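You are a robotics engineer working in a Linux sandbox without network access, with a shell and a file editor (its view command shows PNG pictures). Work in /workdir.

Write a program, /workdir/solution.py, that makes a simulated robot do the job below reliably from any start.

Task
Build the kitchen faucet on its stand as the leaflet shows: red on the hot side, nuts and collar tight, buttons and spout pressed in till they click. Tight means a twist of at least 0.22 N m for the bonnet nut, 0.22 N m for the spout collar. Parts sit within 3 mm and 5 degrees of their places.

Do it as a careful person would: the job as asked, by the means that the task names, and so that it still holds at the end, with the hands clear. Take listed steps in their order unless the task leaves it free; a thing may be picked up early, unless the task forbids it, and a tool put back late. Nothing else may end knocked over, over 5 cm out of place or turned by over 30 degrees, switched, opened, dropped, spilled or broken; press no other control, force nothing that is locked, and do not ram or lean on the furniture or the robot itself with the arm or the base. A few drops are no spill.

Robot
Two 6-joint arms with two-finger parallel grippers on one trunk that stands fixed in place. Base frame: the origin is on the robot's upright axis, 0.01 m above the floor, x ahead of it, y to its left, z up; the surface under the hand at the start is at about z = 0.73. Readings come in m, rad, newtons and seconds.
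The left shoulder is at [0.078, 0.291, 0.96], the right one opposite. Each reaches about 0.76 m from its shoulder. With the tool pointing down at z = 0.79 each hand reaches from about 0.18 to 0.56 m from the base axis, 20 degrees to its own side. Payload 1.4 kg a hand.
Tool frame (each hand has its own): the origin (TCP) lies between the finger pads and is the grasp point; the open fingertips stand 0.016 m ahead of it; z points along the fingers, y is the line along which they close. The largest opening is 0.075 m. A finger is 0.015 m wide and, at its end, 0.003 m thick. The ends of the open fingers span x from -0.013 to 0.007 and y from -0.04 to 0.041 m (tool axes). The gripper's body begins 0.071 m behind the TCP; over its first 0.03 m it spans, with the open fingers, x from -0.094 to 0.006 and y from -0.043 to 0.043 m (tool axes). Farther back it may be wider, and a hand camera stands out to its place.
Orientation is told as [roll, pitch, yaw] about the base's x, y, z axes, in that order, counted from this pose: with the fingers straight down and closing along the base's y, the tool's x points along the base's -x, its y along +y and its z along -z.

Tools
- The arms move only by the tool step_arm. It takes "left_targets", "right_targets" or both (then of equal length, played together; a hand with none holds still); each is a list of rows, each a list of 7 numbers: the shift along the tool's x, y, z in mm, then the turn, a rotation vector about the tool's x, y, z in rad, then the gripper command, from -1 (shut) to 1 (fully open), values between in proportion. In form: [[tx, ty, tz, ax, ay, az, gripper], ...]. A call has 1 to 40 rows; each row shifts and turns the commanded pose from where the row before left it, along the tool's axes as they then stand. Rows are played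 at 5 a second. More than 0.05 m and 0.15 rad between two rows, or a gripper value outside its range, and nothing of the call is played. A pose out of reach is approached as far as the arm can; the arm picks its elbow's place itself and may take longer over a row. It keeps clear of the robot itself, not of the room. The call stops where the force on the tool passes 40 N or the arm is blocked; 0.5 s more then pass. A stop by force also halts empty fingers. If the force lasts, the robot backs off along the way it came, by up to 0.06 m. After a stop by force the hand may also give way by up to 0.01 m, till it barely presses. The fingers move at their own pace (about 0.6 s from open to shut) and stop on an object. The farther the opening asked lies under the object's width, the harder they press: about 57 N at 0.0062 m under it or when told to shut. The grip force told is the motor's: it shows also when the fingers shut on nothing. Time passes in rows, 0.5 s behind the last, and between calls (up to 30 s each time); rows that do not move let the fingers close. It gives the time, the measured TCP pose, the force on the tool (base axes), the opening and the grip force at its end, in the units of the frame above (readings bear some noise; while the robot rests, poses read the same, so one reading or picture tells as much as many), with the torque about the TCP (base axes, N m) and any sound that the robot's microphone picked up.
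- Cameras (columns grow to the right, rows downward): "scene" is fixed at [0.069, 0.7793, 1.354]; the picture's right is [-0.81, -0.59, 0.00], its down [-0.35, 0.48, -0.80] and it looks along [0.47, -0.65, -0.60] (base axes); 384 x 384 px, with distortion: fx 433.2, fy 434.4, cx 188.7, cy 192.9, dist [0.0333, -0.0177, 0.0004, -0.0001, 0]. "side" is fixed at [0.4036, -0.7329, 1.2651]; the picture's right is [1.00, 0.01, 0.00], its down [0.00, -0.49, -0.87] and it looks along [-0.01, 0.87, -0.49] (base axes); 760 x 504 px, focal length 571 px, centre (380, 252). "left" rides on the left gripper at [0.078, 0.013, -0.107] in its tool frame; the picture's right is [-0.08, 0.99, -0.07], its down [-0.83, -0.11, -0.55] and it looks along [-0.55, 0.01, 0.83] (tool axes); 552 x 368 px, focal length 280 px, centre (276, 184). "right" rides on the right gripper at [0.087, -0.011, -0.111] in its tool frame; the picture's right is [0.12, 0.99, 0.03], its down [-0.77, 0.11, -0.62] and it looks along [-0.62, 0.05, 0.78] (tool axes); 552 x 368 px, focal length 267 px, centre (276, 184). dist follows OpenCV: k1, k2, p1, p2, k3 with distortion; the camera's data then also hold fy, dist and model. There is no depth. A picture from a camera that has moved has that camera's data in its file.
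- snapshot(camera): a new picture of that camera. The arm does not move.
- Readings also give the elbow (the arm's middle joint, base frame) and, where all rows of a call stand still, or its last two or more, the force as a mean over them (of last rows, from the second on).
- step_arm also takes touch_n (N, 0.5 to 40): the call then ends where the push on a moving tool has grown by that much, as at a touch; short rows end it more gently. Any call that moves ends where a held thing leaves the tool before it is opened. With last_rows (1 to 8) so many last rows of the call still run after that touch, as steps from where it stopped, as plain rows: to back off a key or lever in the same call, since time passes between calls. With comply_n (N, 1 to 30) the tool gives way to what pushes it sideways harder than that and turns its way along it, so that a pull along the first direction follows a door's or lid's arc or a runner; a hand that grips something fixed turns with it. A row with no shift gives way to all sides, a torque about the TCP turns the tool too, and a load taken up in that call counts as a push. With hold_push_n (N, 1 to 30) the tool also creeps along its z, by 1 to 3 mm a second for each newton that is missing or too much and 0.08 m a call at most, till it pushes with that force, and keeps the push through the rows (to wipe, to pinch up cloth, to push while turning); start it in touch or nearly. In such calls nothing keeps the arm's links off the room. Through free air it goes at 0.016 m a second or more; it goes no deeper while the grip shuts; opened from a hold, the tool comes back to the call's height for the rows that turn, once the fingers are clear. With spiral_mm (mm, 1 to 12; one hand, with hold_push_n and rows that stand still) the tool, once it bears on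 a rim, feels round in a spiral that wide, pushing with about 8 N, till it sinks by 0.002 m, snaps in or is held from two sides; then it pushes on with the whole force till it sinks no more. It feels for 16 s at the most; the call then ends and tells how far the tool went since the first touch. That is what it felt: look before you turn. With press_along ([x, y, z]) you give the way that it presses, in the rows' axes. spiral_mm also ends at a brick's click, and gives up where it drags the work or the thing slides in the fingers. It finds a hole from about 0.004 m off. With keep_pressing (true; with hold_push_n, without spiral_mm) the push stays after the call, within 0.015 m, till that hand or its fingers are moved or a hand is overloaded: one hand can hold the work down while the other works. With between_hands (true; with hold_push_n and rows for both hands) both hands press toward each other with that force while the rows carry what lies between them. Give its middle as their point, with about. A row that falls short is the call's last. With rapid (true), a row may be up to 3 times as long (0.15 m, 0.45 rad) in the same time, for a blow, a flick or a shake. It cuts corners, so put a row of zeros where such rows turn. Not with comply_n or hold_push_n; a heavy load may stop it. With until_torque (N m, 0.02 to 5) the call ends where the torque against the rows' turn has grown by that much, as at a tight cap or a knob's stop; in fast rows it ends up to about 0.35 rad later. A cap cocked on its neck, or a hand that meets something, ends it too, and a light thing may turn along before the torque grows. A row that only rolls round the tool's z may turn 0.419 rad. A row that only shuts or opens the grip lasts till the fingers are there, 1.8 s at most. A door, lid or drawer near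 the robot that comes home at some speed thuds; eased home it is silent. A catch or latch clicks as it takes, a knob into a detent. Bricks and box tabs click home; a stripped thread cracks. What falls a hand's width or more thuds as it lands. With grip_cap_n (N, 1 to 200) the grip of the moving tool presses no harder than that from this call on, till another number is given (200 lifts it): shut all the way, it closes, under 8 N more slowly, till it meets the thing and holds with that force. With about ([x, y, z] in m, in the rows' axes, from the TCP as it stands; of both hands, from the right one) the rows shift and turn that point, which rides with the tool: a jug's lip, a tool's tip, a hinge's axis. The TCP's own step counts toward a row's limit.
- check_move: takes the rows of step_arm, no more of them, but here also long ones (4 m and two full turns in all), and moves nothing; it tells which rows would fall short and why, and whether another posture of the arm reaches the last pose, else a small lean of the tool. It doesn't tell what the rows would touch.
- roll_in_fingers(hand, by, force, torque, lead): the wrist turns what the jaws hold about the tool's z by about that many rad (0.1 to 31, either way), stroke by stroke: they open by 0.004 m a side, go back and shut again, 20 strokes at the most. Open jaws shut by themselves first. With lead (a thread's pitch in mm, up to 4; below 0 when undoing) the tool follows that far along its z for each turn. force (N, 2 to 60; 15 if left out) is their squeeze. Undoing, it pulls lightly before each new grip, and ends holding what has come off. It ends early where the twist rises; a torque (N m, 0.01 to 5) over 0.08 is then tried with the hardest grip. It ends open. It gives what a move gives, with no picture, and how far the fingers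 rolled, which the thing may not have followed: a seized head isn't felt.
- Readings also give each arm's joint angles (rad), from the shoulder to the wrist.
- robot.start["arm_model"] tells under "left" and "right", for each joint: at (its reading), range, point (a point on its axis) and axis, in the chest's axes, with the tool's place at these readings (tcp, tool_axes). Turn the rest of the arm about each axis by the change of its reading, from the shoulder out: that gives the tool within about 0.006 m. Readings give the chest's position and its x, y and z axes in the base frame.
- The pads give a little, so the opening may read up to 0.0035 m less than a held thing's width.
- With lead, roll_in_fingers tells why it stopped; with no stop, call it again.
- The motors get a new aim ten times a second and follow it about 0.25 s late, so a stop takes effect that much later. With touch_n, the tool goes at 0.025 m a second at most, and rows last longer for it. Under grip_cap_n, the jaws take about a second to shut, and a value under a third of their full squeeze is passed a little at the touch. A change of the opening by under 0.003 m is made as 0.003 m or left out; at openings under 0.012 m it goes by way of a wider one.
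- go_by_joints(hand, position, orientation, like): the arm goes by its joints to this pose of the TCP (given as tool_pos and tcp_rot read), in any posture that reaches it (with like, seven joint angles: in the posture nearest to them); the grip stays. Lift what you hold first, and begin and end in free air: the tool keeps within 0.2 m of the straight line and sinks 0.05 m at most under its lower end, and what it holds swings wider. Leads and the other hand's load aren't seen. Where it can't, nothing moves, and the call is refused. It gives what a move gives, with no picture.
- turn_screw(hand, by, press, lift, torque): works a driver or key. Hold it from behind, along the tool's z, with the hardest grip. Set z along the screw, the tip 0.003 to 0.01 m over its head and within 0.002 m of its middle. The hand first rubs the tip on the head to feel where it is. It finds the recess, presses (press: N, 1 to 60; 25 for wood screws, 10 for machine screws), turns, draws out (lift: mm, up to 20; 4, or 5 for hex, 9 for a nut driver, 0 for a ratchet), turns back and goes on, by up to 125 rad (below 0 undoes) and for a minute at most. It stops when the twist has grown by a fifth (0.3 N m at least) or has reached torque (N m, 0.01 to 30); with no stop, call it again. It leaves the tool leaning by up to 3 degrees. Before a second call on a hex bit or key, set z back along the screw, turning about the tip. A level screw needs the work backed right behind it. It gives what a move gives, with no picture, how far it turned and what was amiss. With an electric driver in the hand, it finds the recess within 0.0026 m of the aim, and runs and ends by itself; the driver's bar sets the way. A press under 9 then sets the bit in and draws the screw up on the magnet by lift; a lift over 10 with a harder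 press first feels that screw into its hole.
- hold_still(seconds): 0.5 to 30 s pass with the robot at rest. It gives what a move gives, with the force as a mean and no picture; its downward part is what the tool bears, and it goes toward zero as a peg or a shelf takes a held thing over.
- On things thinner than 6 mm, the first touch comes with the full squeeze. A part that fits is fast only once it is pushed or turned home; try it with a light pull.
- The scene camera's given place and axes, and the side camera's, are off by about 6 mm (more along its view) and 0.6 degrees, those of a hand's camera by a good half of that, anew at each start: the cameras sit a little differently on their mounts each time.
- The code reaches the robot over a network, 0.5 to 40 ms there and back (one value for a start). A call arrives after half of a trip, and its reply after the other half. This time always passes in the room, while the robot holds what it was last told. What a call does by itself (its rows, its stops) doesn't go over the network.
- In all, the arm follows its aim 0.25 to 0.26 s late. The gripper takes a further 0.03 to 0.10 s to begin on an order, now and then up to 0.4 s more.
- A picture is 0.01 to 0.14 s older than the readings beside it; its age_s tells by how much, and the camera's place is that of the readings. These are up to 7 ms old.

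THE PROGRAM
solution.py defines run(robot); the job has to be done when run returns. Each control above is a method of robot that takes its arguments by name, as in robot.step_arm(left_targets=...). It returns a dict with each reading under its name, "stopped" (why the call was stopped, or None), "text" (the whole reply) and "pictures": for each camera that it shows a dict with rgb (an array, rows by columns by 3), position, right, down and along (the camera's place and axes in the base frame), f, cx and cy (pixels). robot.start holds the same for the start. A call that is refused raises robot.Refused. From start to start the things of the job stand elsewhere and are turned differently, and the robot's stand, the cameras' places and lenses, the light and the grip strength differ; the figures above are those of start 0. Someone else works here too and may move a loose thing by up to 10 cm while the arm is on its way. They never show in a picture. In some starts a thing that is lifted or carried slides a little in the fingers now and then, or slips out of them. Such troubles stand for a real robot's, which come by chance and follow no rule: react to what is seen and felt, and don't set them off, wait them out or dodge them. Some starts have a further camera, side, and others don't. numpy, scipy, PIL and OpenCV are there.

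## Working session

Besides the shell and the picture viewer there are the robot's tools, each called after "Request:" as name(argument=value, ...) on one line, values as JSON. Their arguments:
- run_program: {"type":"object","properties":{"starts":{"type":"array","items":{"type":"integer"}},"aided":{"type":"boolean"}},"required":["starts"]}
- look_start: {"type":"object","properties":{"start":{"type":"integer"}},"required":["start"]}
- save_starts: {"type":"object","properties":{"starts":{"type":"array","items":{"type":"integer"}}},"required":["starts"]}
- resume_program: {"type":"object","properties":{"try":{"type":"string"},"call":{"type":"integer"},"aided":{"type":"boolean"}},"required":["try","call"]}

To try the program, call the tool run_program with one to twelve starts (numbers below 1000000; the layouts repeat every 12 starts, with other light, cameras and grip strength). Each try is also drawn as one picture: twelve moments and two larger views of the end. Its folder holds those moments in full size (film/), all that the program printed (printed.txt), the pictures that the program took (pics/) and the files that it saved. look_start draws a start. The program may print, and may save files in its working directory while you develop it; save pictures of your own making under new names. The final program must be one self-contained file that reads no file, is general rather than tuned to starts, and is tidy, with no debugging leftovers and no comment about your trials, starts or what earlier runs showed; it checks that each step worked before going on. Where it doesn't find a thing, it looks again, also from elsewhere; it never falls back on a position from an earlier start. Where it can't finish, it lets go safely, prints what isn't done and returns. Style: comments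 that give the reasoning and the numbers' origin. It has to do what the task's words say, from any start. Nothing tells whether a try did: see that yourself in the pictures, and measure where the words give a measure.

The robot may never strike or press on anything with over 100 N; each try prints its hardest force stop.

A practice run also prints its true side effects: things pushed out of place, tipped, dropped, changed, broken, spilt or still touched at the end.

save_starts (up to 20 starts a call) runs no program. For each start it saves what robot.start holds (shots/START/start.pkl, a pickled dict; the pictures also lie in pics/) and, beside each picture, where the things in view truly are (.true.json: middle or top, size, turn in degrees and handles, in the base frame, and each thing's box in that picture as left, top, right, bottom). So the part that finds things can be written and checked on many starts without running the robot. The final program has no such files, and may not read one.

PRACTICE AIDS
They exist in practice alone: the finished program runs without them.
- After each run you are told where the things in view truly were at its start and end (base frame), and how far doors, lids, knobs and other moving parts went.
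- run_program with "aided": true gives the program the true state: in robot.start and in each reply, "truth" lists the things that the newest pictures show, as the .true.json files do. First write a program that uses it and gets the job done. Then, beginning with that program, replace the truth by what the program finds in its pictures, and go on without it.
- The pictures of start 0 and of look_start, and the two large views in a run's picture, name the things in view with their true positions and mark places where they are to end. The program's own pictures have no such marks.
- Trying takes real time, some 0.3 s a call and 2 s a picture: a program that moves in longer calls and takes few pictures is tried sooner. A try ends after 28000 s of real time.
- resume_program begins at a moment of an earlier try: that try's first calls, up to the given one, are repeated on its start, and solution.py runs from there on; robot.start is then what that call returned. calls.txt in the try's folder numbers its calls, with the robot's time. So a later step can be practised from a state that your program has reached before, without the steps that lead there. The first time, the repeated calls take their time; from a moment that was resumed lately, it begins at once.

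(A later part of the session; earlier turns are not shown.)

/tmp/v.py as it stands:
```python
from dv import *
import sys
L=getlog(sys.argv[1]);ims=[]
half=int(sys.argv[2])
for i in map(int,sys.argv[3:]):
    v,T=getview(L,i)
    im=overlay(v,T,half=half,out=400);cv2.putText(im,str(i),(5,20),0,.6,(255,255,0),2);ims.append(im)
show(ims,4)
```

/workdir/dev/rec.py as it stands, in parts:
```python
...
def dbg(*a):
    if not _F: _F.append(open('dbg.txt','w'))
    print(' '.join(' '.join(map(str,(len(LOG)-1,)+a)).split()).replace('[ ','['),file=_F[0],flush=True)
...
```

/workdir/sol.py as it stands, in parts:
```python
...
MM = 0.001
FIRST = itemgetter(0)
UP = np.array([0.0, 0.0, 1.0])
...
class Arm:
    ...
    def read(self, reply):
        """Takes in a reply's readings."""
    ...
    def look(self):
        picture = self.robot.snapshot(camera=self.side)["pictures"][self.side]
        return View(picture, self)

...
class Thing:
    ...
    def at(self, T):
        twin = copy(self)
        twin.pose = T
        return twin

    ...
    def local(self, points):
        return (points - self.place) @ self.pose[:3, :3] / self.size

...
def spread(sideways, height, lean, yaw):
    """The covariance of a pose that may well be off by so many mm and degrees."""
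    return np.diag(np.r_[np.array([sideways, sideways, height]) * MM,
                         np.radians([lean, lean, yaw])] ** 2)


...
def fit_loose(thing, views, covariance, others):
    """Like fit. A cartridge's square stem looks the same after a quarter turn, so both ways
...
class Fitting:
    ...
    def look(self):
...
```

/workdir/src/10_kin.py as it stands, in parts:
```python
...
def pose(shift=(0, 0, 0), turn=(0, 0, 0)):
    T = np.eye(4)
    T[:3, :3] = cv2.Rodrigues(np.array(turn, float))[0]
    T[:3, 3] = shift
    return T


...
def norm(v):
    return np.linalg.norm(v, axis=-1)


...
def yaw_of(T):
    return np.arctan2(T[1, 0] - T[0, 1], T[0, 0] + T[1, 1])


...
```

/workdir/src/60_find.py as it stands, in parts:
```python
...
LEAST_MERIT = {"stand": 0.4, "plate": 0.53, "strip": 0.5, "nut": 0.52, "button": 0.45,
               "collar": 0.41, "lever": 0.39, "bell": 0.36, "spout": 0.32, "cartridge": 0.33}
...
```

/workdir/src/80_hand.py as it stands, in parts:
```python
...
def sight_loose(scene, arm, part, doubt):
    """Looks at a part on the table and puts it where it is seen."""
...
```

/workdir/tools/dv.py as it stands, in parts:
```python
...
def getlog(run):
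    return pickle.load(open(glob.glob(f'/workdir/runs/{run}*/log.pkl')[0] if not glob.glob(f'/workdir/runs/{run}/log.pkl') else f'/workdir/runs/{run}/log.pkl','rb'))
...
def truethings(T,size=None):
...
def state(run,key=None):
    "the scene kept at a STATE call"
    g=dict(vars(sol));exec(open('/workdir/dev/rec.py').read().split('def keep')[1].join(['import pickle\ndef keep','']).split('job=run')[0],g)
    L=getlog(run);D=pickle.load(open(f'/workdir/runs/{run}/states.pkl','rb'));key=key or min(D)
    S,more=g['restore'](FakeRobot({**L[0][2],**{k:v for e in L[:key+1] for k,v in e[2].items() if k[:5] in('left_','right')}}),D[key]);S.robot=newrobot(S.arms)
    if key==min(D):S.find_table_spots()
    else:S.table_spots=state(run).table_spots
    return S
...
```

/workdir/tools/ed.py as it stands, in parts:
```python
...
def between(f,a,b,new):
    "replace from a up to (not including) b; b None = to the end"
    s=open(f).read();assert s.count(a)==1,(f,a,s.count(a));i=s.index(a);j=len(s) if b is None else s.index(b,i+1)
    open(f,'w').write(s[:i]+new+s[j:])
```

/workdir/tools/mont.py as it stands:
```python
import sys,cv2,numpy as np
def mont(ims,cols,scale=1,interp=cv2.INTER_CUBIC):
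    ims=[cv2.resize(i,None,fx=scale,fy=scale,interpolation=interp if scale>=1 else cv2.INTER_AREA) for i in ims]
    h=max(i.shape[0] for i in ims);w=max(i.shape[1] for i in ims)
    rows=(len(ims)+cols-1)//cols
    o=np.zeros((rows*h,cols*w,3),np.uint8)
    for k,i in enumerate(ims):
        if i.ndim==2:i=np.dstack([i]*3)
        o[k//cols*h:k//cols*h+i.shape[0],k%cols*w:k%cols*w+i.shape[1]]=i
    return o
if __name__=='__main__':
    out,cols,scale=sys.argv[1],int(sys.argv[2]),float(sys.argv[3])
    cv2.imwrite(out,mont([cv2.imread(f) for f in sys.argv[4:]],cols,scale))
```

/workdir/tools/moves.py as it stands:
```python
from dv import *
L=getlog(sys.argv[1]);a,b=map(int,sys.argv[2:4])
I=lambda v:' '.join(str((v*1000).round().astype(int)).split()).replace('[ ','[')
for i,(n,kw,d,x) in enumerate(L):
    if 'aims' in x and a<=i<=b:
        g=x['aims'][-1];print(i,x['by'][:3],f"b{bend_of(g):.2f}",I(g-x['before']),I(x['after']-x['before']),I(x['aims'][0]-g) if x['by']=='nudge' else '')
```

View /workdir/v/a.png

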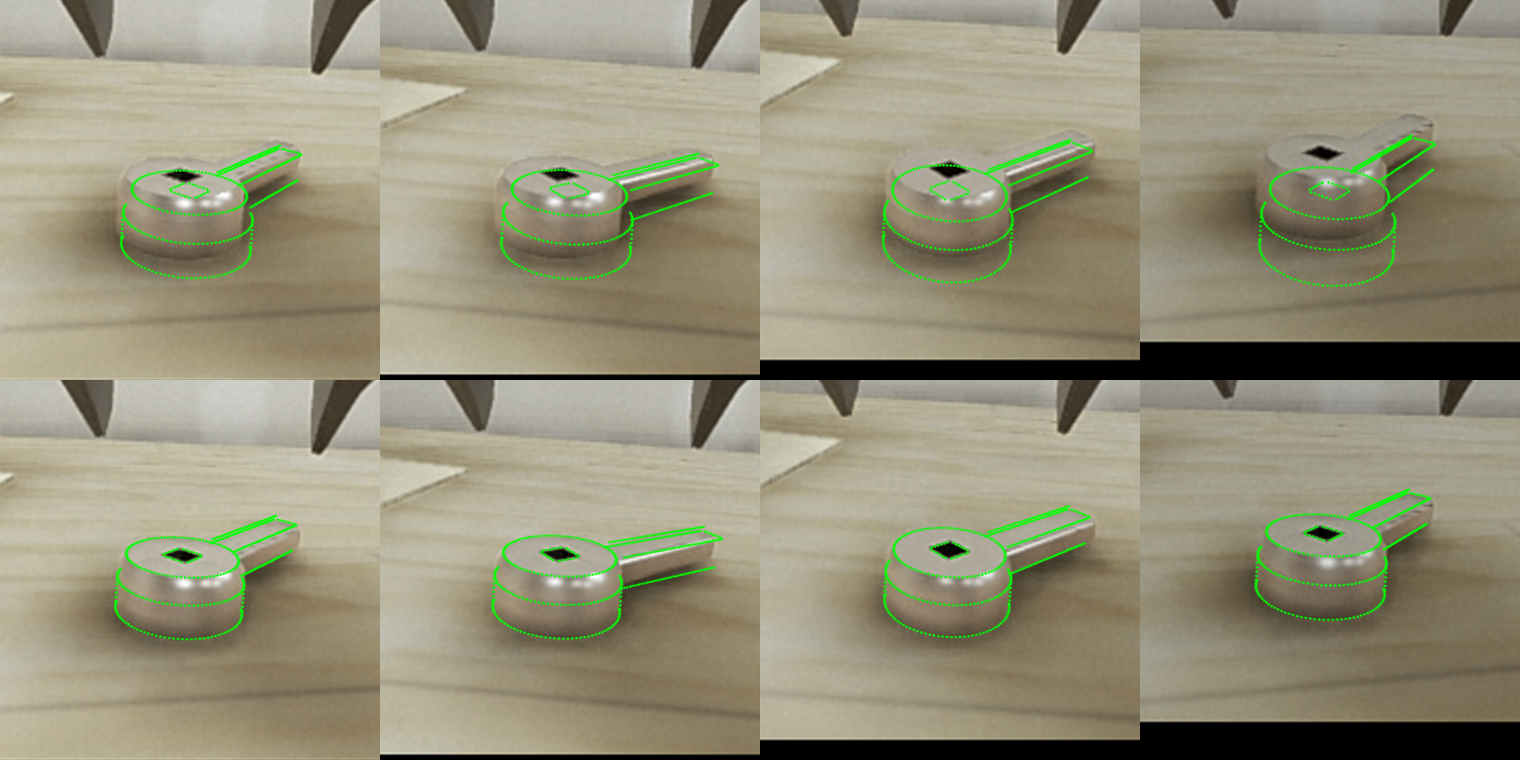

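```bash
cd /workdir && grep -n "LEAST_MERIT =" -A3 src/60_find.py; PYTHONPATH=tools python3 - <<'E'
from ed import *
between('src/80_hand.py','def sight_loose','    dbg(\'  loose\'','''def sight_loose(scene, arm, part, doubt):
    """Looks at a part on the table and puts it where it is seen. One fit finds it from no more
    than about 3 mm off, so there are several, from starts across the line of sight."""
    view, others = arm.look(), [thing for thing in scene.things if thing is not part]
    unsure, fits = spread(2, 2, 0.3 + (part.kind == "spout"), doubt), []
    for step in sorted(product(range(-3, 4), repeat=2), key=norm):
        if norm(step) > doubt - 2 and max(fits, key=FIRST)[0] > LEAST_MERIT[part.kind]:
            break
        seen = part.at(pose(part.place + view.pose[:3, :2] @ step * 3.5 * MM, UP * yaw_of(part.pose)))
        fits.append((fit_loose(seen, [view], unsure, others) - 0.01 * norm(step), seen))
    merit, seen = max(fits, key=FIRST)
''')
E
sed -n 45,68p src/80_hand.py; cat tools/ed.py; grep -n "^def norm" -A3 src/10_kin.py
```

```text
123:LEAST_MERIT = {"stand": 0.4, "plate": 0.53, "strip": 0.5, "nut": 0.52, "button": 0.45,
124-               "collar": 0.41, "lever": 0.39, "bell": 0.36, "spout": 0.32, "cartridge": 0.33}
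125-
126-


def sight_loose(scene, arm, part, doubt):
    """Looks at a part on the table and puts it where it is seen. One fit finds it from no more
    than about 3 mm off, so there are several, from starts across the line of sight."""
    view, others = arm.look(), [thing for thing in scene.things if thing is not part]
    unsure, fits = spread(2, 2, 0.3 + (part.kind == "spout"), doubt), []
    for step in sorted(product(range(-3, 4), repeat=2), key=norm):
        if norm(step) > doubt - 2 and max(fits, key=FIRST)[0] > LEAST_MERIT[part.kind]:
            break
        seen = part.at(pose(part.place + view.pose[:3, :2] @ step * 3.5 * MM, UP * yaw_of(part.pose)))
        fits.append((fit_loose(seen, [view], unsure, others) - 0.01 * norm(step), seen))
    merit, seen = max(fits, key=FIRST)
    dbg('  loose', part, f'{merit:.2f}', gap(part.pose, seen.pose) * 1000); note(view, seen)
    if merit < 0.85 * LEAST_MERIT[part.kind]:
        scene.lose(part)
        raise Trouble(f"the {part} is not where it was")
    change, part.pose = gap(part.pose, seen.pose), seen.pose
    if abs(change[5]) > 0.4:
        raise Trouble(f"the {part} is turned another way")


def sight_held(arm, view, others):
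    """Finds the held part in a view, where it was in the fingers or where it has slid to."""
def sub(f,*pairs):
    s=open(f).read()
    for a,b in zip(pairs[::2],pairs[1::2]):
        assert s.count(a)==1,(f,a,s.count(a))
        s=s.replace(a,b)
    open(f,'w').write(s)
def between(f,a,b,new):
    "replace from a up to (not including) b; b None = to the end"
    s=open(f).read();assert s.count(a)==1,(f,a,s.count(a));i=s.index(a);j=len(s) if b is None else s.index(b,i+1)
    open(f,'w').write(s[:i]+new+s[j:])
32:def norm(v):
33-    return np.linalg.norm(v, axis=-1)
34-
35-
```

```bash
cd /workdir && awk '$1>=771 && $1<=1300' runs/038_start63/dbg.txt | cut -c1-150 | grep -v "travel\| feel" | head -120
```

```text
771 STATE {'n': 11, 'hot': 1}
771 None
771 PART blue button 9.7 ('left', -10)
774 loose blue button 0.72 [1.1 0. 0.4 0.1 -0. -0. ]
780 loose blue button 0.73 [0.3 -0.6 0.2 0. -0.5 -0. ]
780 pick miss [-0.1 -0.2 -0.3 0.3 6.5 -1.2]
781 width 0.0204 0.02174478312788369
783 held 0.33 [-0.1 -0.1 0. -0. -3.8 -0. ]
785 SLID 0.38 0.59 [1.3 2.8 6.2 539.6 -197.1 -5.7]
785 look 0.59 0.59 h 19.2 [2.2 -3.8] [-558 189 0]
787 look 0.68 0.61 h 12.4 [2.8 1.6] [-13 11 0]
789 look 0.67 0.59 h 11.5 [0.8 0.9] [-11 14 0]
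791 look 0.66 0.60 h 11.4 [0.9 0.8] [-12 12 0]
793 look 0.67 0.60 h 11.3 [0.8 0.8] [-12 9 0]
795 look 0.66 0.60 h 11.3 [0.8 0.8] [-13 8 0]
797 look 0.66 0.60 h 11.4 [0.9 0.8] [-13 9 0]
799 look 0.67 0.59 h 11.3 [0.9 0.7] [-13 7 0]
801 look 0.67 0.60 h 11.3 [0.7 0.7] [-13 5 0]
803 look 0.68 0.60 h 11.3 [0.9 0.8] [-15 7 0]
805 look 0.68 0.60 h 11.3 [1. 0.8] [-15 8 0]
807 look 0.69 0.58 h 11.2 [1.2 0.3] [22 -13 0]
807 DIP 5 6.2 0.5 ('T', 422, 194, 104, 110.0, 12)
824 look 0.69 0.60 h 7.8 [1. 0.9] [5 15 0]
824 FELT 5 2.8 3.7 ('T', 422, 193, 104, 109.0, 13)
826 look 0.69 0.60 h 8.1 [1.3 1. ] [24 0 0]
826 DIP 5 3.1 3.7 ('T', 422, 194, 104, 110.0, 11)
843 look 0.69 0.63 h 7.8 [1.1 1. ] [9 35 0]
843 FELT 5 2.8 3.7 ('T', 422, 194, 104, 108.0, 11)
845 look 0.70 0.59 h 7.7 [1.2 0.8] [34 18 -1]
845 DIP 5 2.7 3.7 ('T', 422, 194, 104, 109.0, 10)
848 SLID 0.64 0.74 [-0.2 -0.7 -0.5 -73.3 25.3 9.4]
848 look 0.74 0.60 h 6.6 [1.5 1.5] [103 -5 -2]
848 PRESS 38 6.6 ('T', 422, 194, 105, 109.0, 6)
865 look 0.73 0.64 h 6.6 [1.4 1.6] [81 34 -3]
865 FELT 5 1.6 3.7 ('T', 422, 194, 105, 108.0, 8)
867 look 0.74 0.61 h 6.9 [1.7 1.8] [103 19 -2]
867 DIP 5 1.9 3.7 ('T', 422, 194, 105, 109.0, 7)
870 look 0.73 0.58 h 6.7 [1.8 1.7] [112 24 -3]
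870 PRESS 38 6.7 ('T', 422, 194, 105, 109.0, 6)
872 look 0.73 0.60 h 7.7 [1.7 1.6] [22 -11 0]
874 look 0.73 0.59 h 7.6 [1.6 1.4] [15 -2 0]
876 look 0.73 0.59 h 7.6 [1.6 1.2] [1 1 0]
878 look 0.72 0.60 h 7.7 [1.6 1.3] [-12 6 0]
880 look 0.71 0.60 h 6.5 [0.2 1.4] [-12 -8 0]
882 look 0.71 0.61 h 6.7 [0.2 1.3] [-22 10 0]
884 look 0.71 0.61 h 7.0 [0.2 1.4] [-23 11 0]
886 look 0.71 0.61 h 6.9 [0.2 1.3] [-20 12 0]
888 look 0.71 0.61 h 7.0 [0.2 1.2] [-18 12 0]
890 look 0.58 0.62 h 17.0 [-8.1 -6. ] [-24 48 0]
892 look 0.72 0.62 h 11.3 [-0.1 -1. ] [-8 1 0]
903 look 0.72 0.61 h 11.2 [-0.7 -1.1] [-8 4 0]
903 ACROSS 0.38 0.50 3.7 [-0.1 -0.1 -4.4 3.8 1.5 -0.1] 4.4 0.25
903 ACROSS 0.39 0.48 6.4 [0. -0.1 -2.4 8.4 5. -0.1] 2.4 0.21
905 look 0.71 0.61 h 12.2 [-2.3 -0. ] [-5 16 0]
907 look 0.71 0.60 h 3.8 [1.4 1.9] [13 -19 0]
907 DIP 5 -1.2 7.4 ('T', 421, 193, 106, 110.0, 11)
910 look 0.67 0.60 h 0.4 [0.5 1.8] [3 -11 0]
910 PRESS 24 0.4 ('T', 422, 194, 105, 109.0, 6)
913 look 0.67 0.63 h 0.9 [1.7 1.9] [2 6 0]
913 PRESS 28 0.9 ('T', 422, 194, 105, 109.0, 5)
920 look 0.67 0.59 h 0.8 [1.2 2.1] [5 13 0]
923 look 0.67 0.59 h 1.0 [1.8 2.1] [9 10 0]
923 PRESS 35 1.0 ('T', 422, 194, 105, 109.0, 4)
930 look 0.67 0.60 h 0.7 [1.2 2.4] [17 18 0]
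931 >> step_arm ['stopped in row 8 (left hand): the arm was blocked (hand on something outside); the commanded pose is now the measured one']
933 look 0.67 0.59 h 0.8 [1.7 2.3] [16 14 0]
933 PRESS 42 0.8 ('T', 422, 194, 105, 110.0, 4)
933 TROUBLE the blue button does not go home
935 held 0.70 [-1.1 -0. 2.4 -0. -4.7 -0.5]
938 look 0.71 0.62 h 16.6 [3.3 0.6] [-16 1 0]
940 SLID 0.67 0.74 [0.2 0. -3.1 71.6 -26.6 21.6]
940 look 0.74 0.61 h 7.5 [-4.4 -0.2] [-91 58 0]
942 look 0.77 0.58 h 11.3 [2. -1.5] [-13 9 0]
944 look 0.77 0.58 h 6.7 [-0.9 -1.1] [-8 6 0]
946 look 0.77 0.59 h 6.0 [-1. -0.8] [-1 18 0]
948 look 0.77 0.58 h 6.8 [-1.6 -0.4] [-3 13 0]
950 look 0.77 0.57 h 7.7 [-0.8 -0.2] [-2 10 0]
952 look 0.74 0.60 h 2.9 [1.6 2. ] [9 6 0]
952 DIP 5 -2.1 0.5 ('T', 422, 194, 106, 106.0, 1)
955 look 0.75 0.60 h 2.7 [1.5 2.1] [9 6 0]
955 PRESS 24 2.7 ('T', 422, 194, 106, 106.0, 1)
972 look 0.73 0.57 h 4.7 [0.9 1.2] [-18 35 0]
972 FELT 5 -0.3 -1.3 ('T', 422, 194, 106, 105.0, 1)
974 look 0.73 0.56 h 4.6 [1. 2.] [-3 17 0]
974 DIP 5 -0.4 -1.3 ('T', 422, 194, 106, 106.0, 0)
977 look 0.73 0.56 h 4.5 [1. 1.9] [-2 16 0]
977 PRESS 31 4.5 ('T', 422, 194, 106, 106.0, 0)
994 look 0.73 0.62 h 4.7 [0.8 1.3] [-19 48 0]
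994 FELT 5 -0.3 -1.3 ('T', 422, 194, 106, 105.0, 2)
996 look 0.73 0.61 h 5.0 [1.4 1.7] [-4 36 0]
996 DIP 5 0.0 -1.3 ('T', 421, 194, 106, 105.0, 1)
999 look 0.73 0.61 h 4.8 [1.4 1.7] [-6 32 0]
999 PRESS 38 4.8 ('T', 422, 194, 106, 105.0, 1)
1001 look 0.76 0.58 h 12.0 [-0.9 -2.9] [15 -10 0]
1003 look 0.75 0.57 h 10.2 [-3.3 -2.9] [14 4 0]
1005 look 0.77 0.58 h 11.2 [-0.9 -1.7] [17 18 0]
1007 look 0.78 0.58 h 9.1 [-2.6 1.1] [9 7 0]
1009 look 0.77 0.59 h 10.4 [-1. 0.1] [4 2 0]
1011 look 0.78 0.59 h 10.2 [-0.9 0.2] [3 10 0]
1013 look 0.77 0.59 h 9.8 [-1. 0.3] [4 9 0]
1015 look 0.76 0.60 h 9.7 [-2.7 -0.1] [2 19 0]
1017 look 0.76 0.59 h 10.4 [-1.9 -0.2] [4 14 0]
1028 look 0.78 0.59 h 10.4 [-1.8 -0.2] [4 14 0]
1028 ACROSS 0.61 0.46 -1.3 [-0.5 -0. -3.4 4.9 -4.4 0.3] 3.3 0.13
1028 ACROSS 0.58 0.46 0.7 [-0.3 0. -0.5 0.5 -0.9 0.1] 0.5 0.1
1030 look 0.76 0.59 h 9.9 [-0.6 -0.3] [0 12 0]
1032 look 0.77 0.58 h 8.9 [-1.5 -0. ] [-2 12 0]
1034 look 0.74 0.60 h 2.1 [1.4 1.8] [8 1 0]
1034 DIP 5 -2.9 0.9 ('T', 422, 194, 106, 104.0, 1)
1037 look 0.74 0.60 h 2.3 [1.4 1.7] [8 6 0]
1037 PRESS 28 2.3 ('T', 422, 195, 106, 104.0, 1)
1040 look 0.73 0.61 h 2.2 [0.8 1.6] [-16 27 0]
1043 look 0.73 0.61 h 2.6 [0.8 1.7] [-17 21 0]
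1043 PRESS 35 2.6 ('T', 422, 195, 106, 103.0, 1)
1050 look 0.73 0.64 h 0.0 [0. 1.8] [-22 20 0]
1052 >> step_arm ['stopped in row 1 (left hand): the arm was blocked (hand on something outside); the commanded pose is now the measured one']
1052 TROUBLE stopped in row 1 (left hand): the arm was blocked (hand on something outside); the commanded pose is now the measured one
1054 held 0.76 [-0.1 0. 0. -0.7 -1. -0.5]
1057 look 0.73 0.64 h 13.1 [6.9 0.2] [-30 -1 0]
1059 look 0.77 0.62 h 11.4 [1.6 -1.3] [-7 0 0]
```

```bash
cd /workdir && ./py /tmp/v.py 038_start63 90 780 783 785 805 870 933 977 1043; cat src/35_parts.py
```

```text
PITCH = 101.6  # mm between the valve bodies
SLAB, RIM = 42.0, 72.0  # mm from the table to the stand's top and to the bodies' rims


def make_shapes():
    """The kit at its largest size, measured in hand-camera pictures from all sides."""
    stand = Shape().box(-60, 60, -155, 155, 0, SLAB).rectangle(-60, 60, -155, 155, SLAB, spacing=3)
    plate = Shape().box(-29, 29, -131, 131, 0, 12)
    for y in (-PITCH, 0, PITCH):
        stand.drum(14.7, SLAB, RIM, y=y).hole(11.4 if y else 10, RIM, y=y)
        plate.hole(15.35, 12, 0, y=y)
    for s in (-1, 1):
        plate.line((29 * s, -120 * s, 12), (29 * s, 120 * s, 12), spacing=3)
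        plate.line((19 * s, 131 * s, 12), (-19 * s, 131 * s, 12))
    cartridge = Shape().drum(10, 0, 24).drum(7.2, 24, 40).drum(2.8, 53.6, 60.2)
    cartridge.box(-4.2, 4.2, -4.2, 4.2, 40, 52).box(-14.3, 14.3, -2.5, 2.5, 19, 24)
    cartridge.rectangle(-4.2, 4.2, -4.2, 4.2, 40).rectangle(-4.2, 4.2, -4.2, 4.2, 51.8)
    for s, z in product((-1, 1), (19, 24)):
        cartridge.lines([(10 * s, -2.5 * s, z), (14.3 * s, -2.5 * s, z), (14.3 * s, 2.5 * s, z),
                         (10 * s, 2.5 * s, z)], spacing=0.8)
    for x, y in product((-4.2, 4.2), repeat=2):
        cartridge.line((x, y, 40), (x, y, 52))
    nut = Shape().drum(19.25, 0, 18.2).circle(8, 18.2)
    collar = Shape().drum(21.7, 0, 19.6).turned([(21.7, 19.6), (17.9, 26)])
    collar.circle(17.9, 26).circle(10.4, 26)
    bell = Shape().turned([(25.9, 0), (24.4, 29), (20.95, 33.1)])
    bell.circle(25.9, 0).circle(24.4, 29).circle(20.95, 33.1).circle(8.45, 33.1)
    bell.line((0, 0, 0), (0, 0, 14), 25.5).line((0, 0, 14), (0, 0, 28), 24.9)
    lever = Shape().drum(19, 0, 9).turned([(19, 9), (16.9, 15.7)]).circle(16.9, 15.7)
    lever.rectangle(-4.55, 4.55, -4.55, 4.55, 15.7).box(15, 69, -6, 6, 5, 12.5)
    lever.lines([(20, -5, 13.3), (68, -5, 13.3), (68, 5, 13.3), (20, 5, 13.3)])
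    lever.line((20, 0, 9), (67, 0, 9), 7.2)
    button = Shape().drum(10.95, 0, 9).turned([(10.95, 9), (9, 10.85)]).circle(9, 10.85)
    spout = Shape().drum(8.25, 2, 26).circle(6.5, 0).drum(14, 26, 35).circle(11, 40.5)
    spout.turned([(14, 35), (11, 40.5)]).turned([(9.7, 40), (9.7, 113)]).drum(11, 90, 105, x=-110)
    for z in (6.5, 8.3, 13.5, 15.3):  # the two seals
        spout.circle(8.25, z)
    a = np.linspace(0, np.pi, 13)
    spout.lines(np.r_[[(0, 0, 41)], np.c_[55 * np.cos(a) - 55, 0 * a, 113 + 55 * np.sin(a)]],
                radius=9.7)
    ring = np.c_[np.cos(2 * a), np.sin(2 * a)] * 9.7
    for ends in zip(a, a[1:]):
        spout.solids.append(Solid(np.array([((55 + out) * np.cos(b) - 55, y, 113 + (55 + out)
                                             * np.sin(b)) for b in ends for out, y in ring]) * MM))
    block = Shape().turned([(42, 0), (42, 26)])  # a square one at any turn
    strip = Shape().box(-25, 25, -57, 57, 0, 9).rectangle(-25, 25, -57, 57, 9, spacing=2)
    strip.circle(10.7, 9, y=-30).circle(10.7, 9, y=30)
    rest = Shape().box(-35, 35, -57, -45, 0, 12).box(-35, 35, 45, 57, 0, 12).box(-6, 6, -45, 45, 0, 6)
    fingers = Shape()
    for s in (-1, 1):
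        fingers.lines([(x, s * y, z) for x, y, z in [
            (-42, 38.4, -29.5), (-16.5, 37.1, 0.8), (-3.5, 36.9, 14), (6.6, 37, 13.8),
            (6.6, 39.5, 14.1), (6.6, 44.3, -12.4), (6.6, 60.1, -50.5)]], spacing=0.8)
    return dict(stand=stand, plate=plate, cartridge=cartridge, nut=nut, collar=collar, bell=bell,
                lever=lever, button=button, spout=spout, block=block, strip=strip, rest=rest,
                fingers=fingers)


SHAPES = make_shapes()


# Each part's weight (N) and where it acts (mm).
WEIGHTS = {"plate": (1.5, (0, 0, 6)), "cartridge": (0.3, (0, 0, 20)), "nut": (0.3, (0, 0, 9)),
           "collar": (0.4, (0, 0, 12)), "bell": (0.4, (0, 0, 18)), "lever": (0.5, (12, 0, 8)),
           "button": (0.0, (0, 0, 5)), "spout": (2.0, (-35, 0, 105))}
```

View /workdir/v/a.png

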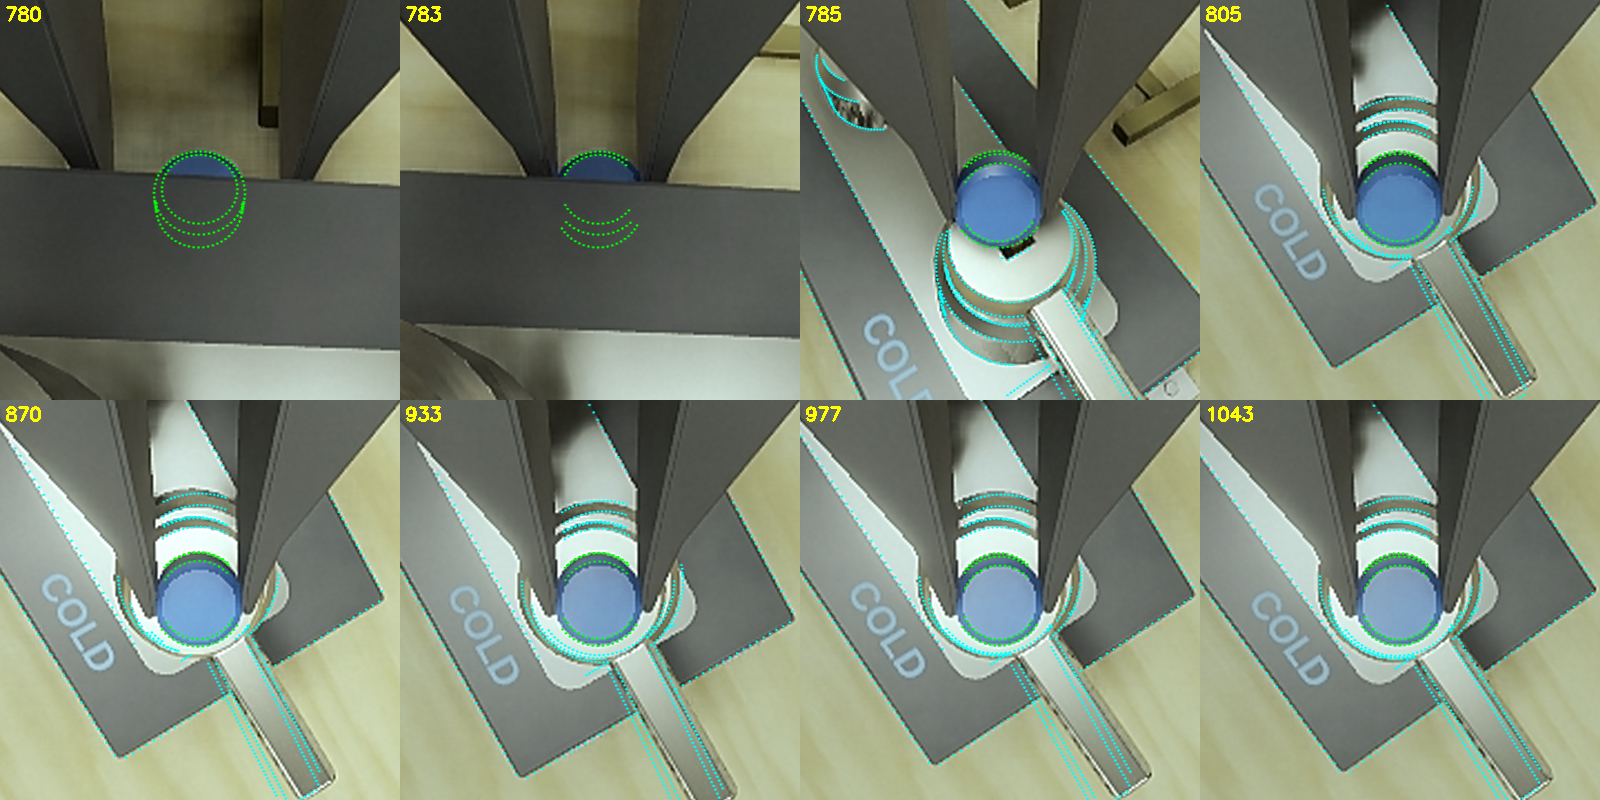

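```bash
cd /workdir && cat > /tmp/a.py <<'E'
from dv import *
L=getlog('038_start63')
S=state('038_start63',771)
for i in range(772,790):
    n,kw,r,x=L[i]
    T=r.get('truth') or []
    b=[t for t in T if 'button' in t['name'] and ('cold' in t['name'] or 'blue' in t['name'])]
    st=[t for t in truethings(T,S.size) if t.kind=='stand']
    s=''
    if b:
        s=(np.array(b[0]['centre'])*1000,b[0]['tilt'])
        if st: s+=(st[0].local(np.array(b[0]['centre']))*1000,)
    print(i,n,len(kw.get('left_targets',[])),np.array(r.get('left_tool_pos',[0]))*1000,r.get('left_width'),s)
E
./py /tmp/a.py; awk '$1>=771 && $1<=786' runs/038_start63/dbg.txt | grep travel; ./py tools/moves.py 038_start63 782 785 | cut -c1-200 | head -50
```

```text
772 go_by_joints 0 [387.6 395.4 895.5] 0.0344 (array([461., 381., 740.]), 0)
773 step_arm 16 [463.9 382.9 799.3] 0.0424 (array([461., 381., 740.]), 0)
774 snapshot 0 [0] None (array([461., 381., 740.]), 0)
775 step_arm 7 [465.3 382.6 780.4] 0.0424 (array([461., 381., 740.]), 0)
776 step_arm 7 [462.5 382.6 758. ] 0.0424 (array([461., 381., 740.]), 0)
777 step_arm 6 [465.  383.7 754.3] 0.0424 (array([461., 381., 740.]), 0)
778 step_arm 6 [462.  381.4 754.2] 0.0424 (array([461., 381., 740.]), 0)
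779 step_arm 6 [463.7 382.  753.8] 0.0424 (array([461., 381., 740.]), 0)
780 snapshot 0 [0] None (array([461., 381., 740.]), 0)
781 step_arm 1 [463.7 382.1 753.8] 0.0204 (array([461., 381., 740.]), 0)
782 step_arm 9 [459.4 381.2 765.1] 0.0204 (array([456., 380., 751.]), 2)
783 snapshot 0 [0] None (array([456., 380., 751.]), 2)
784 step_arm 25 [421.2 200.5 869.8] 0.0204 (array([420., 198., 855.]), 48)
785 snapshot 0 [0] None (array([420., 198., 855.]), 48)
786 step_arm 20 [424.9 203.5 860.1] 0.0204 (array([420., 193., 848.]), 15)
787 snapshot 0 [0] None (array([420., 193., 848.]), 15)
788 step_arm 6 [426.7 204.1 859.5] 0.0204 (array([422., 193., 847.]), 15)
789 snapshot 0 [0] None (array([422., 193., 847.]), 15)
772 travel left ((0, 0), (0, 10), (10, 8)) 0 [30. 16.8]
783 travel left ((0, 3), (3, 8), (8, 8)) 0 [-3. 13.8]
782 fol b0.74 [0 -34 -16 50 0 1] [0 -11 -21 54 0 -2] 
784 fol b1.36 [-293 -604 627 -168 -161 1249] [-293 -589 623 -167 -154 1250] 
```

```bash
cd /workdir && awk '$1>=815 && $1<=900' runs/038_start71/dbg.txt | cut -c1-220 | grep -v " feel" | head -60
```

```text
816 look 0.61 0.59 h 11.5 [-3.3 0.5] [7 12 0]
818 look 0.61 0.60 h 9.4 [-0.3 0.3] [6 -2 0]
820 look 0.63 0.59 h 9.3 [-0.9 0.3] [4 0 0]
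822 look 0.55 0.59 h 2.6 [0.8 -0.3] [3 -8 0]
822 DIP 5 -2.4 0.5 ('T', 475, 165, 102, 22.0, 1)
823 >> step_arm ['heard: snap']
825 look 0.59 0.61 h 2.2 [0.4 -0.5] [11 -5 0]
825 PRESS 24 2.2 ('T', 475, 165, 101, 22.0, 1)
828 look 0.60 0.61 h 2.2 [0.5 -0.6] [12 -4 0]
828 PRESS 28 2.2 ('T', 475, 165, 101, 22.0, 1)
831 STATE {'n': 12, 'hot': 1}
831 None
831 PART spout 5.3 ('right', 60)
832 travel left ((0, 0), (0, 8), (8, 8)) 0 [30. 30.]
834 travel right ((0, 0), (0, 9), (9, 8)) 0 [30. 28.9]
836 loose spout 0.39 [3.4 1.8 0.9 22.6 -20.6 -29.9]
842 loose spout 0.50 [3.6 2.3 1.8 -10.8 -8.6 11.9]
842 pick miss [3.2 3.2 1.3 -17.5 2.1 16.3]
844 loose spout 0.45 [-0.9 -0.4 -1.5 -29.6 23.3 8.5]
844 pick miss [1.1 1.5 -2.2 -35.4 45. 24.8]
850 loose spout 0.44 [0.7 -0.8 0.1 -4.8 -4.3 23.7]
850 pick miss [1.7 -0.3 -0. -21.4 43.5 52.1]
856 loose spout 0.51 [-0.6 -0.1 -1.2 -1.5 5.2 5.9]
856 pick miss [1.1 0.1 -0.2 -11.5 60.3 46.5]
857 width 0.0185 0.01870059828546207
859 held 0.17 [0.4 0.2 -0.1 -54.2 -29.2 -30.6]
859 travel right ((0, 2), (2, 9), (9, 8)) 0 [-10.1 15.8]
860 >> step_arm ['stopped in row 13 (right hand): the force on the tool passed its limit at 52 N (the readings are from after the stop); the commanded pose is now the measured one']
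860 TROUBLE stopped in row 13 (right hand): the force on the tool passed its limit at 52 N (the readings are from after the stop); the commanded pose is now the measured one
862 held 0.24 [-1. 0.3 1. 1. -11. -5.3]
863 travel right ((0, 3), (3, 8), (8, 8)) 0 [-11.6 15.8]
864 >> step_arm ['stopped in row 14 (right hand): the force on the tool passed its limit at 40 N (the readings are from after the stop); the commanded pose is now the measured one']
864 TROUBLE stopped in row 14 (right hand): the force on the tool passed its limit at 40 N (the readings are from after the stop); the commanded pose is now the measured one
867 SEARCH [('spout', None)] [581.9 -176.1]
868 travel right ((0, 1), (1, 8), (8, 8)) 0 [-90.5 30. ]
871 travel right ((0, 1), (1, 8), (8, 8)) 0 [29.6 30. ]
874 travel right ((0, 0), (0, 9), (9, 8)) 0 [30. 30.]
876 found spout 1.23 [609.3 -147.3 742. ]
876 PART spout 5.2 ('right', 60)
877 travel right ((0, 0), (0, 9), (9, 8)) 0 [30. 26.8]
879 loose spout 0.45 [7.5 -0.2 -1.3 -5. -16.9 1.9]
883 loose spout 0.54 [4.1 2.9 3.4 3.4 -7.1 9.6]
883 pick miss [4.8 3.2 2.2 -5.1 8.9 6.9]
889 loose spout 0.55 [0.2 0.4 1.4 -1.9 1.3 -0. ]
889 pick miss [0.7 0.9 0.7 -8.7 43.9 11.4]
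895 loose spout 0.53 [-2.1 -1.2 3.1 -22.8 33.5 4.7]
895 pick miss [0.3 0.1 3.9 -34.5 78.5 12.4]
```

```bash
cd /workdir && cat > tools/trk.py <<'E'
"trk RUN a b NAME: tool pos and true place of a thing"
from dv import *
L=getlog(sys.argv[1]);last=None
for i in range(int(sys.argv[2]),int(sys.argv[3])):
    n,kw,r,x=L[i]
    if n=='snapshot':continue
    h=kw.get('hand') or ('left' if 'left_targets' in kw else 'right')
    b=[t for t in r.get('truth') or [] if all(w in t['name'] for w in sys.argv[4:])]
    print(i,n[:4],h[0],len(kw.get(h+'_targets',[])),(np.array(r.get(h+'_tool_pos',[0]))*1000).round(),np.degrees(r.get(h+'_tcp_rot',[0])).round(),r.get(h+'_width'),*[(*(np.array(t['centre'][:2])*1000).round().astype(int).tolist(),round(t['foot_top_z'][0]*1000),t['yaw'],t['tilt']) for t in b])
E
./py tools/trk.py 038_start71 855 868 spout;./py tools/trk.py 038_start71 900 912 spout; awk '$1>=900 && $1<=912' runs/038_start71/dbg.txt | cut -c1-150; cat > /tmp/a.py <<'E'
from dv import *
import os,re
# all lifts: achieved rise and sideways drift
for run in sorted(glob.glob('/workdir/runs/03[6-8]*')):
    D=open(run+'/dbg.txt').read().split('\n');L=None;out=[]
    for a,b in zip(D,D[1:]):
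        if ' width' in a and ' held' in b:
            L=L or getlog(os.path.basename(run));i=int(a.split()[0]);h='left' if 'left_targets' in L[i][1] else 'right'
            d=(np.array(L[i+1][2][h+'_tool_pos'])-L[i][2][h+'_tool_pos'])*1000
            out.append(f"{float(a.split()[-1])*1000:.0f}:{norm(d[:2]):.0f}/{d[2]:.0f}")
    print(os.path.basename(run),*out)
E
./py /tmp/a.py
```

```text
855 step r 6 [ 609. -145.  793.] [ -9. -64.  58.] 0.0391 (468, 263, 786, -100.0, 0) (610, -94, 735, -176.0, 1)
857 step r 1 [ 610. -144.  795.] [ -9. -65.  59.] 0.0185 (468, 263, 786, -100.0, 0) (610, -94, 734, -177.0, 2)
858 step r 11 [ 612. -146.  800.] [ -8. -63.  56.] 0.0184 (468, 263, 786, -100.0, 0) (609, -94, 735, -178.0, 2)
860 step r 32 [ 612. -139.  800.] [ -4. -53.  50.] 0.019 (468, 263, 786, -100.0, 0) (623, -91, 729, 174.0, 5)
861 step r 10 [ 612. -142.  803.] [ -3. -54.  50.] 0.0188 (468, 263, 786, -100.0, 0) (624, -92, 731, 172.0, 4)
863 go_b r 0 [ 612. -143.  803.] [ -3. -53.  50.] 0.0188 (468, 263, 786, -100.0, 0) (624, -92, 731, 172.0, 4)
864 step r 28 [ 596. -157.  818.] [ -4. -36.  43.] 0.0 (468, 263, 786, -100.0, 0) (633, -95, 733, 162.0, 4)
865 step r 1 [ 595. -159.  817.] [ -3. -36.  43.] 0.0 (468, 263, 786, -100.0, 0) (632, -95, 734, 162.0, 3)
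866 step r 1 [ 598. -156.  819.] [ -3. -38.  43.] 0.0142 (468, 263, 786, -100.0, 0) (632, -96, 734, 162.0, 3)
867 step r 9 [ 583. -153.  838.] [ -1. -41.  45.] 0.014 (468, 263, 786, -100.0, 0) (634, -98, 734, 159.0, 1)
900 step r 6 [ 610. -144.  799.] [ -2. -66.  27.] 0.039 (468, 263, 786, -100.0, 0) (634, -98, 734, 159.0, 1)
902 step r 1 [ 610. -144.  799.] [ -2. -66.  27.] 0.0185 (468, 263, 786, -100.0, 0) (634, -98, 734, 159.0, 1)
903 step r 11 [ 609. -144.  832.] [ -1. -65.  27.] 0.0185 (468, 263, 786, -100.0, 0) (632, -98, 765, 159.0, 2)
905 step r 31 [457. 261. 890.] [  2. -67.  64.] 0.0185 (468, 263, 786, -100.0, 0) (449, 305, 820, -161.0, 1)
907 step r 6 [457. 267. 888.] [  2. -67.  64.] 0.0185 (468, 263, 786, -100.0, 0) (448, 311, 818, -161.0, 0)
908 step r 6 [459. 268. 886.] [  1. -68.  65.] 0.0184 (468, 263, 786, -100.0, 0) (451, 311, 816, -161.0, 0)
909 step r 7 [461. 270. 888.] [  1. -67.  65.] 0.0184 (468, 263, 786, -100.0, 0) (452, 313, 818, -161.0, 0)
911 step r 6 [460. 270. 881.] [  2. -67.  64.] 0.0184 (468, 263, 786, -100.0, 0) (452, 313, 811, -161.0, 1)
901 loose spout 0.50 [-0.3 -0.1 0.4 1.8 1.5 -1.7]
901 pick miss [1.2 0.9 2.5 -23. 72.6 9.2]
902 width 0.0185 0.01870059828546207
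904 held 0.48 [2.9 0.4 -2.9 2.1 -7.7 7.4]
904 travel right ((0, 2), (2, 9), (9, 8)) 0 [14.1 15.8]
906 look 0.46 0.44 h 36.9 [3.5 9. ] [8 -12 0]
910 look 0.47 0.42 h 34.3 [-1.1 -0.6] [-1 5 0]
912 look 0.48 0.41 h 27.4 [-0.5 -0.7] [4 -5 0]
036_start37 16:3/11 58:2/12 14:2/18 14:3/16 14:4/17 38:1/10 38:3/14 38:5/12 43:5/6 49:3/15 49:3/14 38:4/14 38:9/2 38:2/12 22:2/15 22:2/18 19:4/35
036_start41 16:6/8 56:1/15 14:3/16 14:2/18 37:3/9 37:5/15 37:1/20 42:9/6 48:1/19 48:3/16 37:7/4 37:4/11 37:3/16 37:6/10 21:3/19 21:8/8 19:4/32
036_start42 15:9/3 54:1/13 13:2/9 13:3/12 36:1/5 36:1/18 40:4/1 40:1/9 46:7/2 46:3/10 46:5/7 35:9/2 35:3/7 35:6/13 20:2/6 20:1/19 18:4/34
036_start56 56:3/11 14:2/12 14:1/14 37:2/18 37:5/11 41:4/12 47:1/13 47:3/4 47:3/10 36:1/16 36:1/13
036_start58 15:6/5 55:3/11 14:2/15 14:5/6 36:6/2 36:6/14 36:4/10 41:6/8 46:6/4 46:2/17 46:7/6 36:4/8 36:4/17 21:2/5 21:3/11 21:3/14 18:4/38
037_start42 20:6/6 20:1/19 18:1/35
038_start60
038_start62 54:5/9 14:4/14 14:5/11 36:3/14 36:1/19 40:3/17 46:7/8 46:3/12 36:2/19
038_start63 58:4/10 14:5/7 14:4/11 38:4/14 38:3/17 43:8/4 49:5/2 49:4/14 49:3/12 38:3/15 38:4/13 22:3/16 22:4/11
038_start67 16:4/5 58:2/13 14:1/20 14:2/16 38:5/9 38:4/14 42:4/18 49:4/4 49:4/16 49:3/15 49:5/10 38:3/16 38:4/16 38:1/10 22:5/9 22:2/2 22:0/17 19:2/34
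038_start71 15:4/8 56:2/14 14:1/12 14:2/19 37:2/10 37:5/8 41:4/13 47:4/10 47:4/12 47:2/17 37:5/7 37:2/15 37:5/12 21:2/17 21:6/3 21:4/13 19:3/5 19:1/33
```

```bash
cd /workdir && cat tools/moves.py; sed -n 1,80p dev/rec.py
```

```text
from dv import *
L=getlog(sys.argv[1]);a,b=map(int,sys.argv[2:4])
I=lambda v:' '.join(str((v*1000).round().astype(int)).split()).replace('[ ','[')
for i,(n,kw,d,x) in enumerate(L):
    if 'aims' in x and a<=i<=b:
        g=x['aims'][-1];print(i,x['by'][:3],f"b{bend_of(g):.2f}",I(g-x['before']),I(x['after']-x['before']),I(x['aims'][0]-g) if x['by']=='nudge' else '')

# ---- development only
import pickle, time, traceback, base64, zlib
np.set_printoptions(precision=1,suppress=True,linewidth=200)
LOG=[];_T0=time.time();_F=[];STATES={}
def dbg(*a):
    if not _F: _F.append(open('dbg.txt','w'))
    print(' '.join(' '.join(map(str,(len(LOG)-1,)+a)).split()).replace('[ ','['),file=_F[0],flush=True)
def note(view,*things):
    LOG[view.call][3]['pose']=view.pose.copy()
    LOG[view.call][3].setdefault('things',[]).extend((t.kind,t.pose.copy(),t.size,t.colour,list(getattr(t.shape,'added',[]))) for t in things)
class Rec:
    def __init__(s,r): s._r=r;s.start=r.start;s.Refused=r.Refused;s._add('start',{},r.start)
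    def _add(s,n,kw,r):
        d=dict(r);d['pictures']={c:{**p,'rgb':cv2.imencode('.png',p['rgb'])[1].tobytes()} for c,p in r.get('pictures',{}).items()}
        LOG.append([n,kw,d,{}])
        ex=[l for l in r['text'].split('\n') if not l.startswith(('time','left_','right_','chest','left joints','right joints','taken','stops so far'))]
        if ex: dbg('   >>',n,ex)
    def __getattr__(s,n):
        def f(**kw):
            r=getattr(s._r,n)(**kw);s._add(n,kw,r);return r
        return f
_look=Arm.look;_play=Arm.play
def _look2(self,*a,**k):
    v=_look(self,*a,**k);LOG[-1][3].update(side=self.side,q=v.q.copy(),errors=self.errors.copy(),mount=self.mount.copy(),width=v.width,aim=self.aim.copy(),motors=self.motors.copy(),pose=v.pose.copy());v.call=len(LOG)-1;return v
def _play2(self,aims,**k):
    m=self.motors.copy()
    try: _play(self,aims,**k)
    finally: LOG[-1][3].update(side=self.side,before=m,aims=np.array(aims),after=self.motors.copy(),load=self.load and self.load.kind,by=traceback.extract_stack()[-2].name)
Arm.look=_look2;Arm.play=_play2
def truth(part):
    "truth of the same kind nearest to the part: xy mm, foot over table, yaw, tilt"
    table=min(t['foot_top_z'][0] for e in LOG for t in e[2].get('truth') or [{'foot_top_z':[9]}])
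    for e in LOG[::-1]:
        if e[0]=='snapshot':
            c=[t for t in e[2].get('truth') or [] if t['name'].endswith(part.kind)]
            if not c:return None
            t=min(c,key=lambda t:norm(t['centre']-part.place));return 'T',round(t['centre'][0]*1000),round(t['centre'][1]*1000),round((t['foot_top_z'][0]-table)*1000),t['yaw'],t['tilt']
def keep(scene,**more):
    "state for a resumed try"
    tt=lambda t:(t.kind,t.pose,t.size,t.colour,list(getattr(t.shape,'added',[])))
    STATES[len(LOG)-1]=pickle.dumps(dict(arms=[{**{k:getattr(a,k) for k in('errors','mount','hold','jaws','aim')},'load':a.load and tt(a.load)} for a in scene.arms],things=[tt(t) for t in scene.things],robot=[f.points for f in scene.robot],tall=[f.points for f in scene.tall_things],bare=scene.table_spots[:,:2].astype('f2'),wanted=dict(scene.wanted),last_seen=[tt(t) for t in scene.last_seen.values()],plain={k:v for k,v in vars(scene).items() if np.isscalar(v)},more=more))
    dbg('STATE',more)
def mkthing(k,P,size,c,added):
    t=Thing(k,P,size,c)
    for kk,T in added:t.shape=t.shape.joined(SHAPES[kk],T)
    return t
_joined=Shape.joined
def _joined2(self,o,T):
    b=_joined(self,o,T);b.added=list(getattr(self,'added',[]))+[([k for k in SHAPES if SHAPES[k] is o][0],T)];return b
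Shape.joined=_joined2
def restore(robot,blob):
    d=pickle.loads(blob);arms=[Arm(robot,h) for h in('left','right')]
    for a,s in zip(arms,d['arms']):
        vars(a).update(s);a.load=a.load and mkthing(*a.load);a.jaws=s.get('grip',a.jaws);a.grip=None
    S=Scene.__new__(Scene);vars(S).update(d['plain']);S.arms=arms;S.views=[];S.things=[mkthing(*t) for t in d['things']];S.stand=S.things[0];S.robot=[Solid(p) for p in d.get('robot') or d['fixtures']];S.tall_things=[Solid(p) for p in d.get('tall',[])];S.table_spots=np.c_[d['bare'][:,:2].astype(float),np.full(len(d['bare']),S.table)];S.failed_tools=[];S.last_seen={(t[0],t[3]):mkthing(*t) for t in d.get('last_seen',[])};S.wanted=Counter(d.get('wanted') or [s[:2] for s in STEPS[d['more'].get('n',0):]])
    return S,d['more']
job=run
def run(robot):
    import threading,_thread
    dog=threading.Timer(6000,_thread.interrupt_main);dog.daemon=True;dog.start()
    try: main(Rec(robot))
    except BaseException: dbg(traceback.format_exc());print(traceback.format_exc()[-80:])
    finally: dog.cancel();dbg('real s',round(time.time()-_T0));pickle.dump(LOG,open('log.pkl','wb'));pickle.dump(STATES,open('states.pkl','wb'))
```

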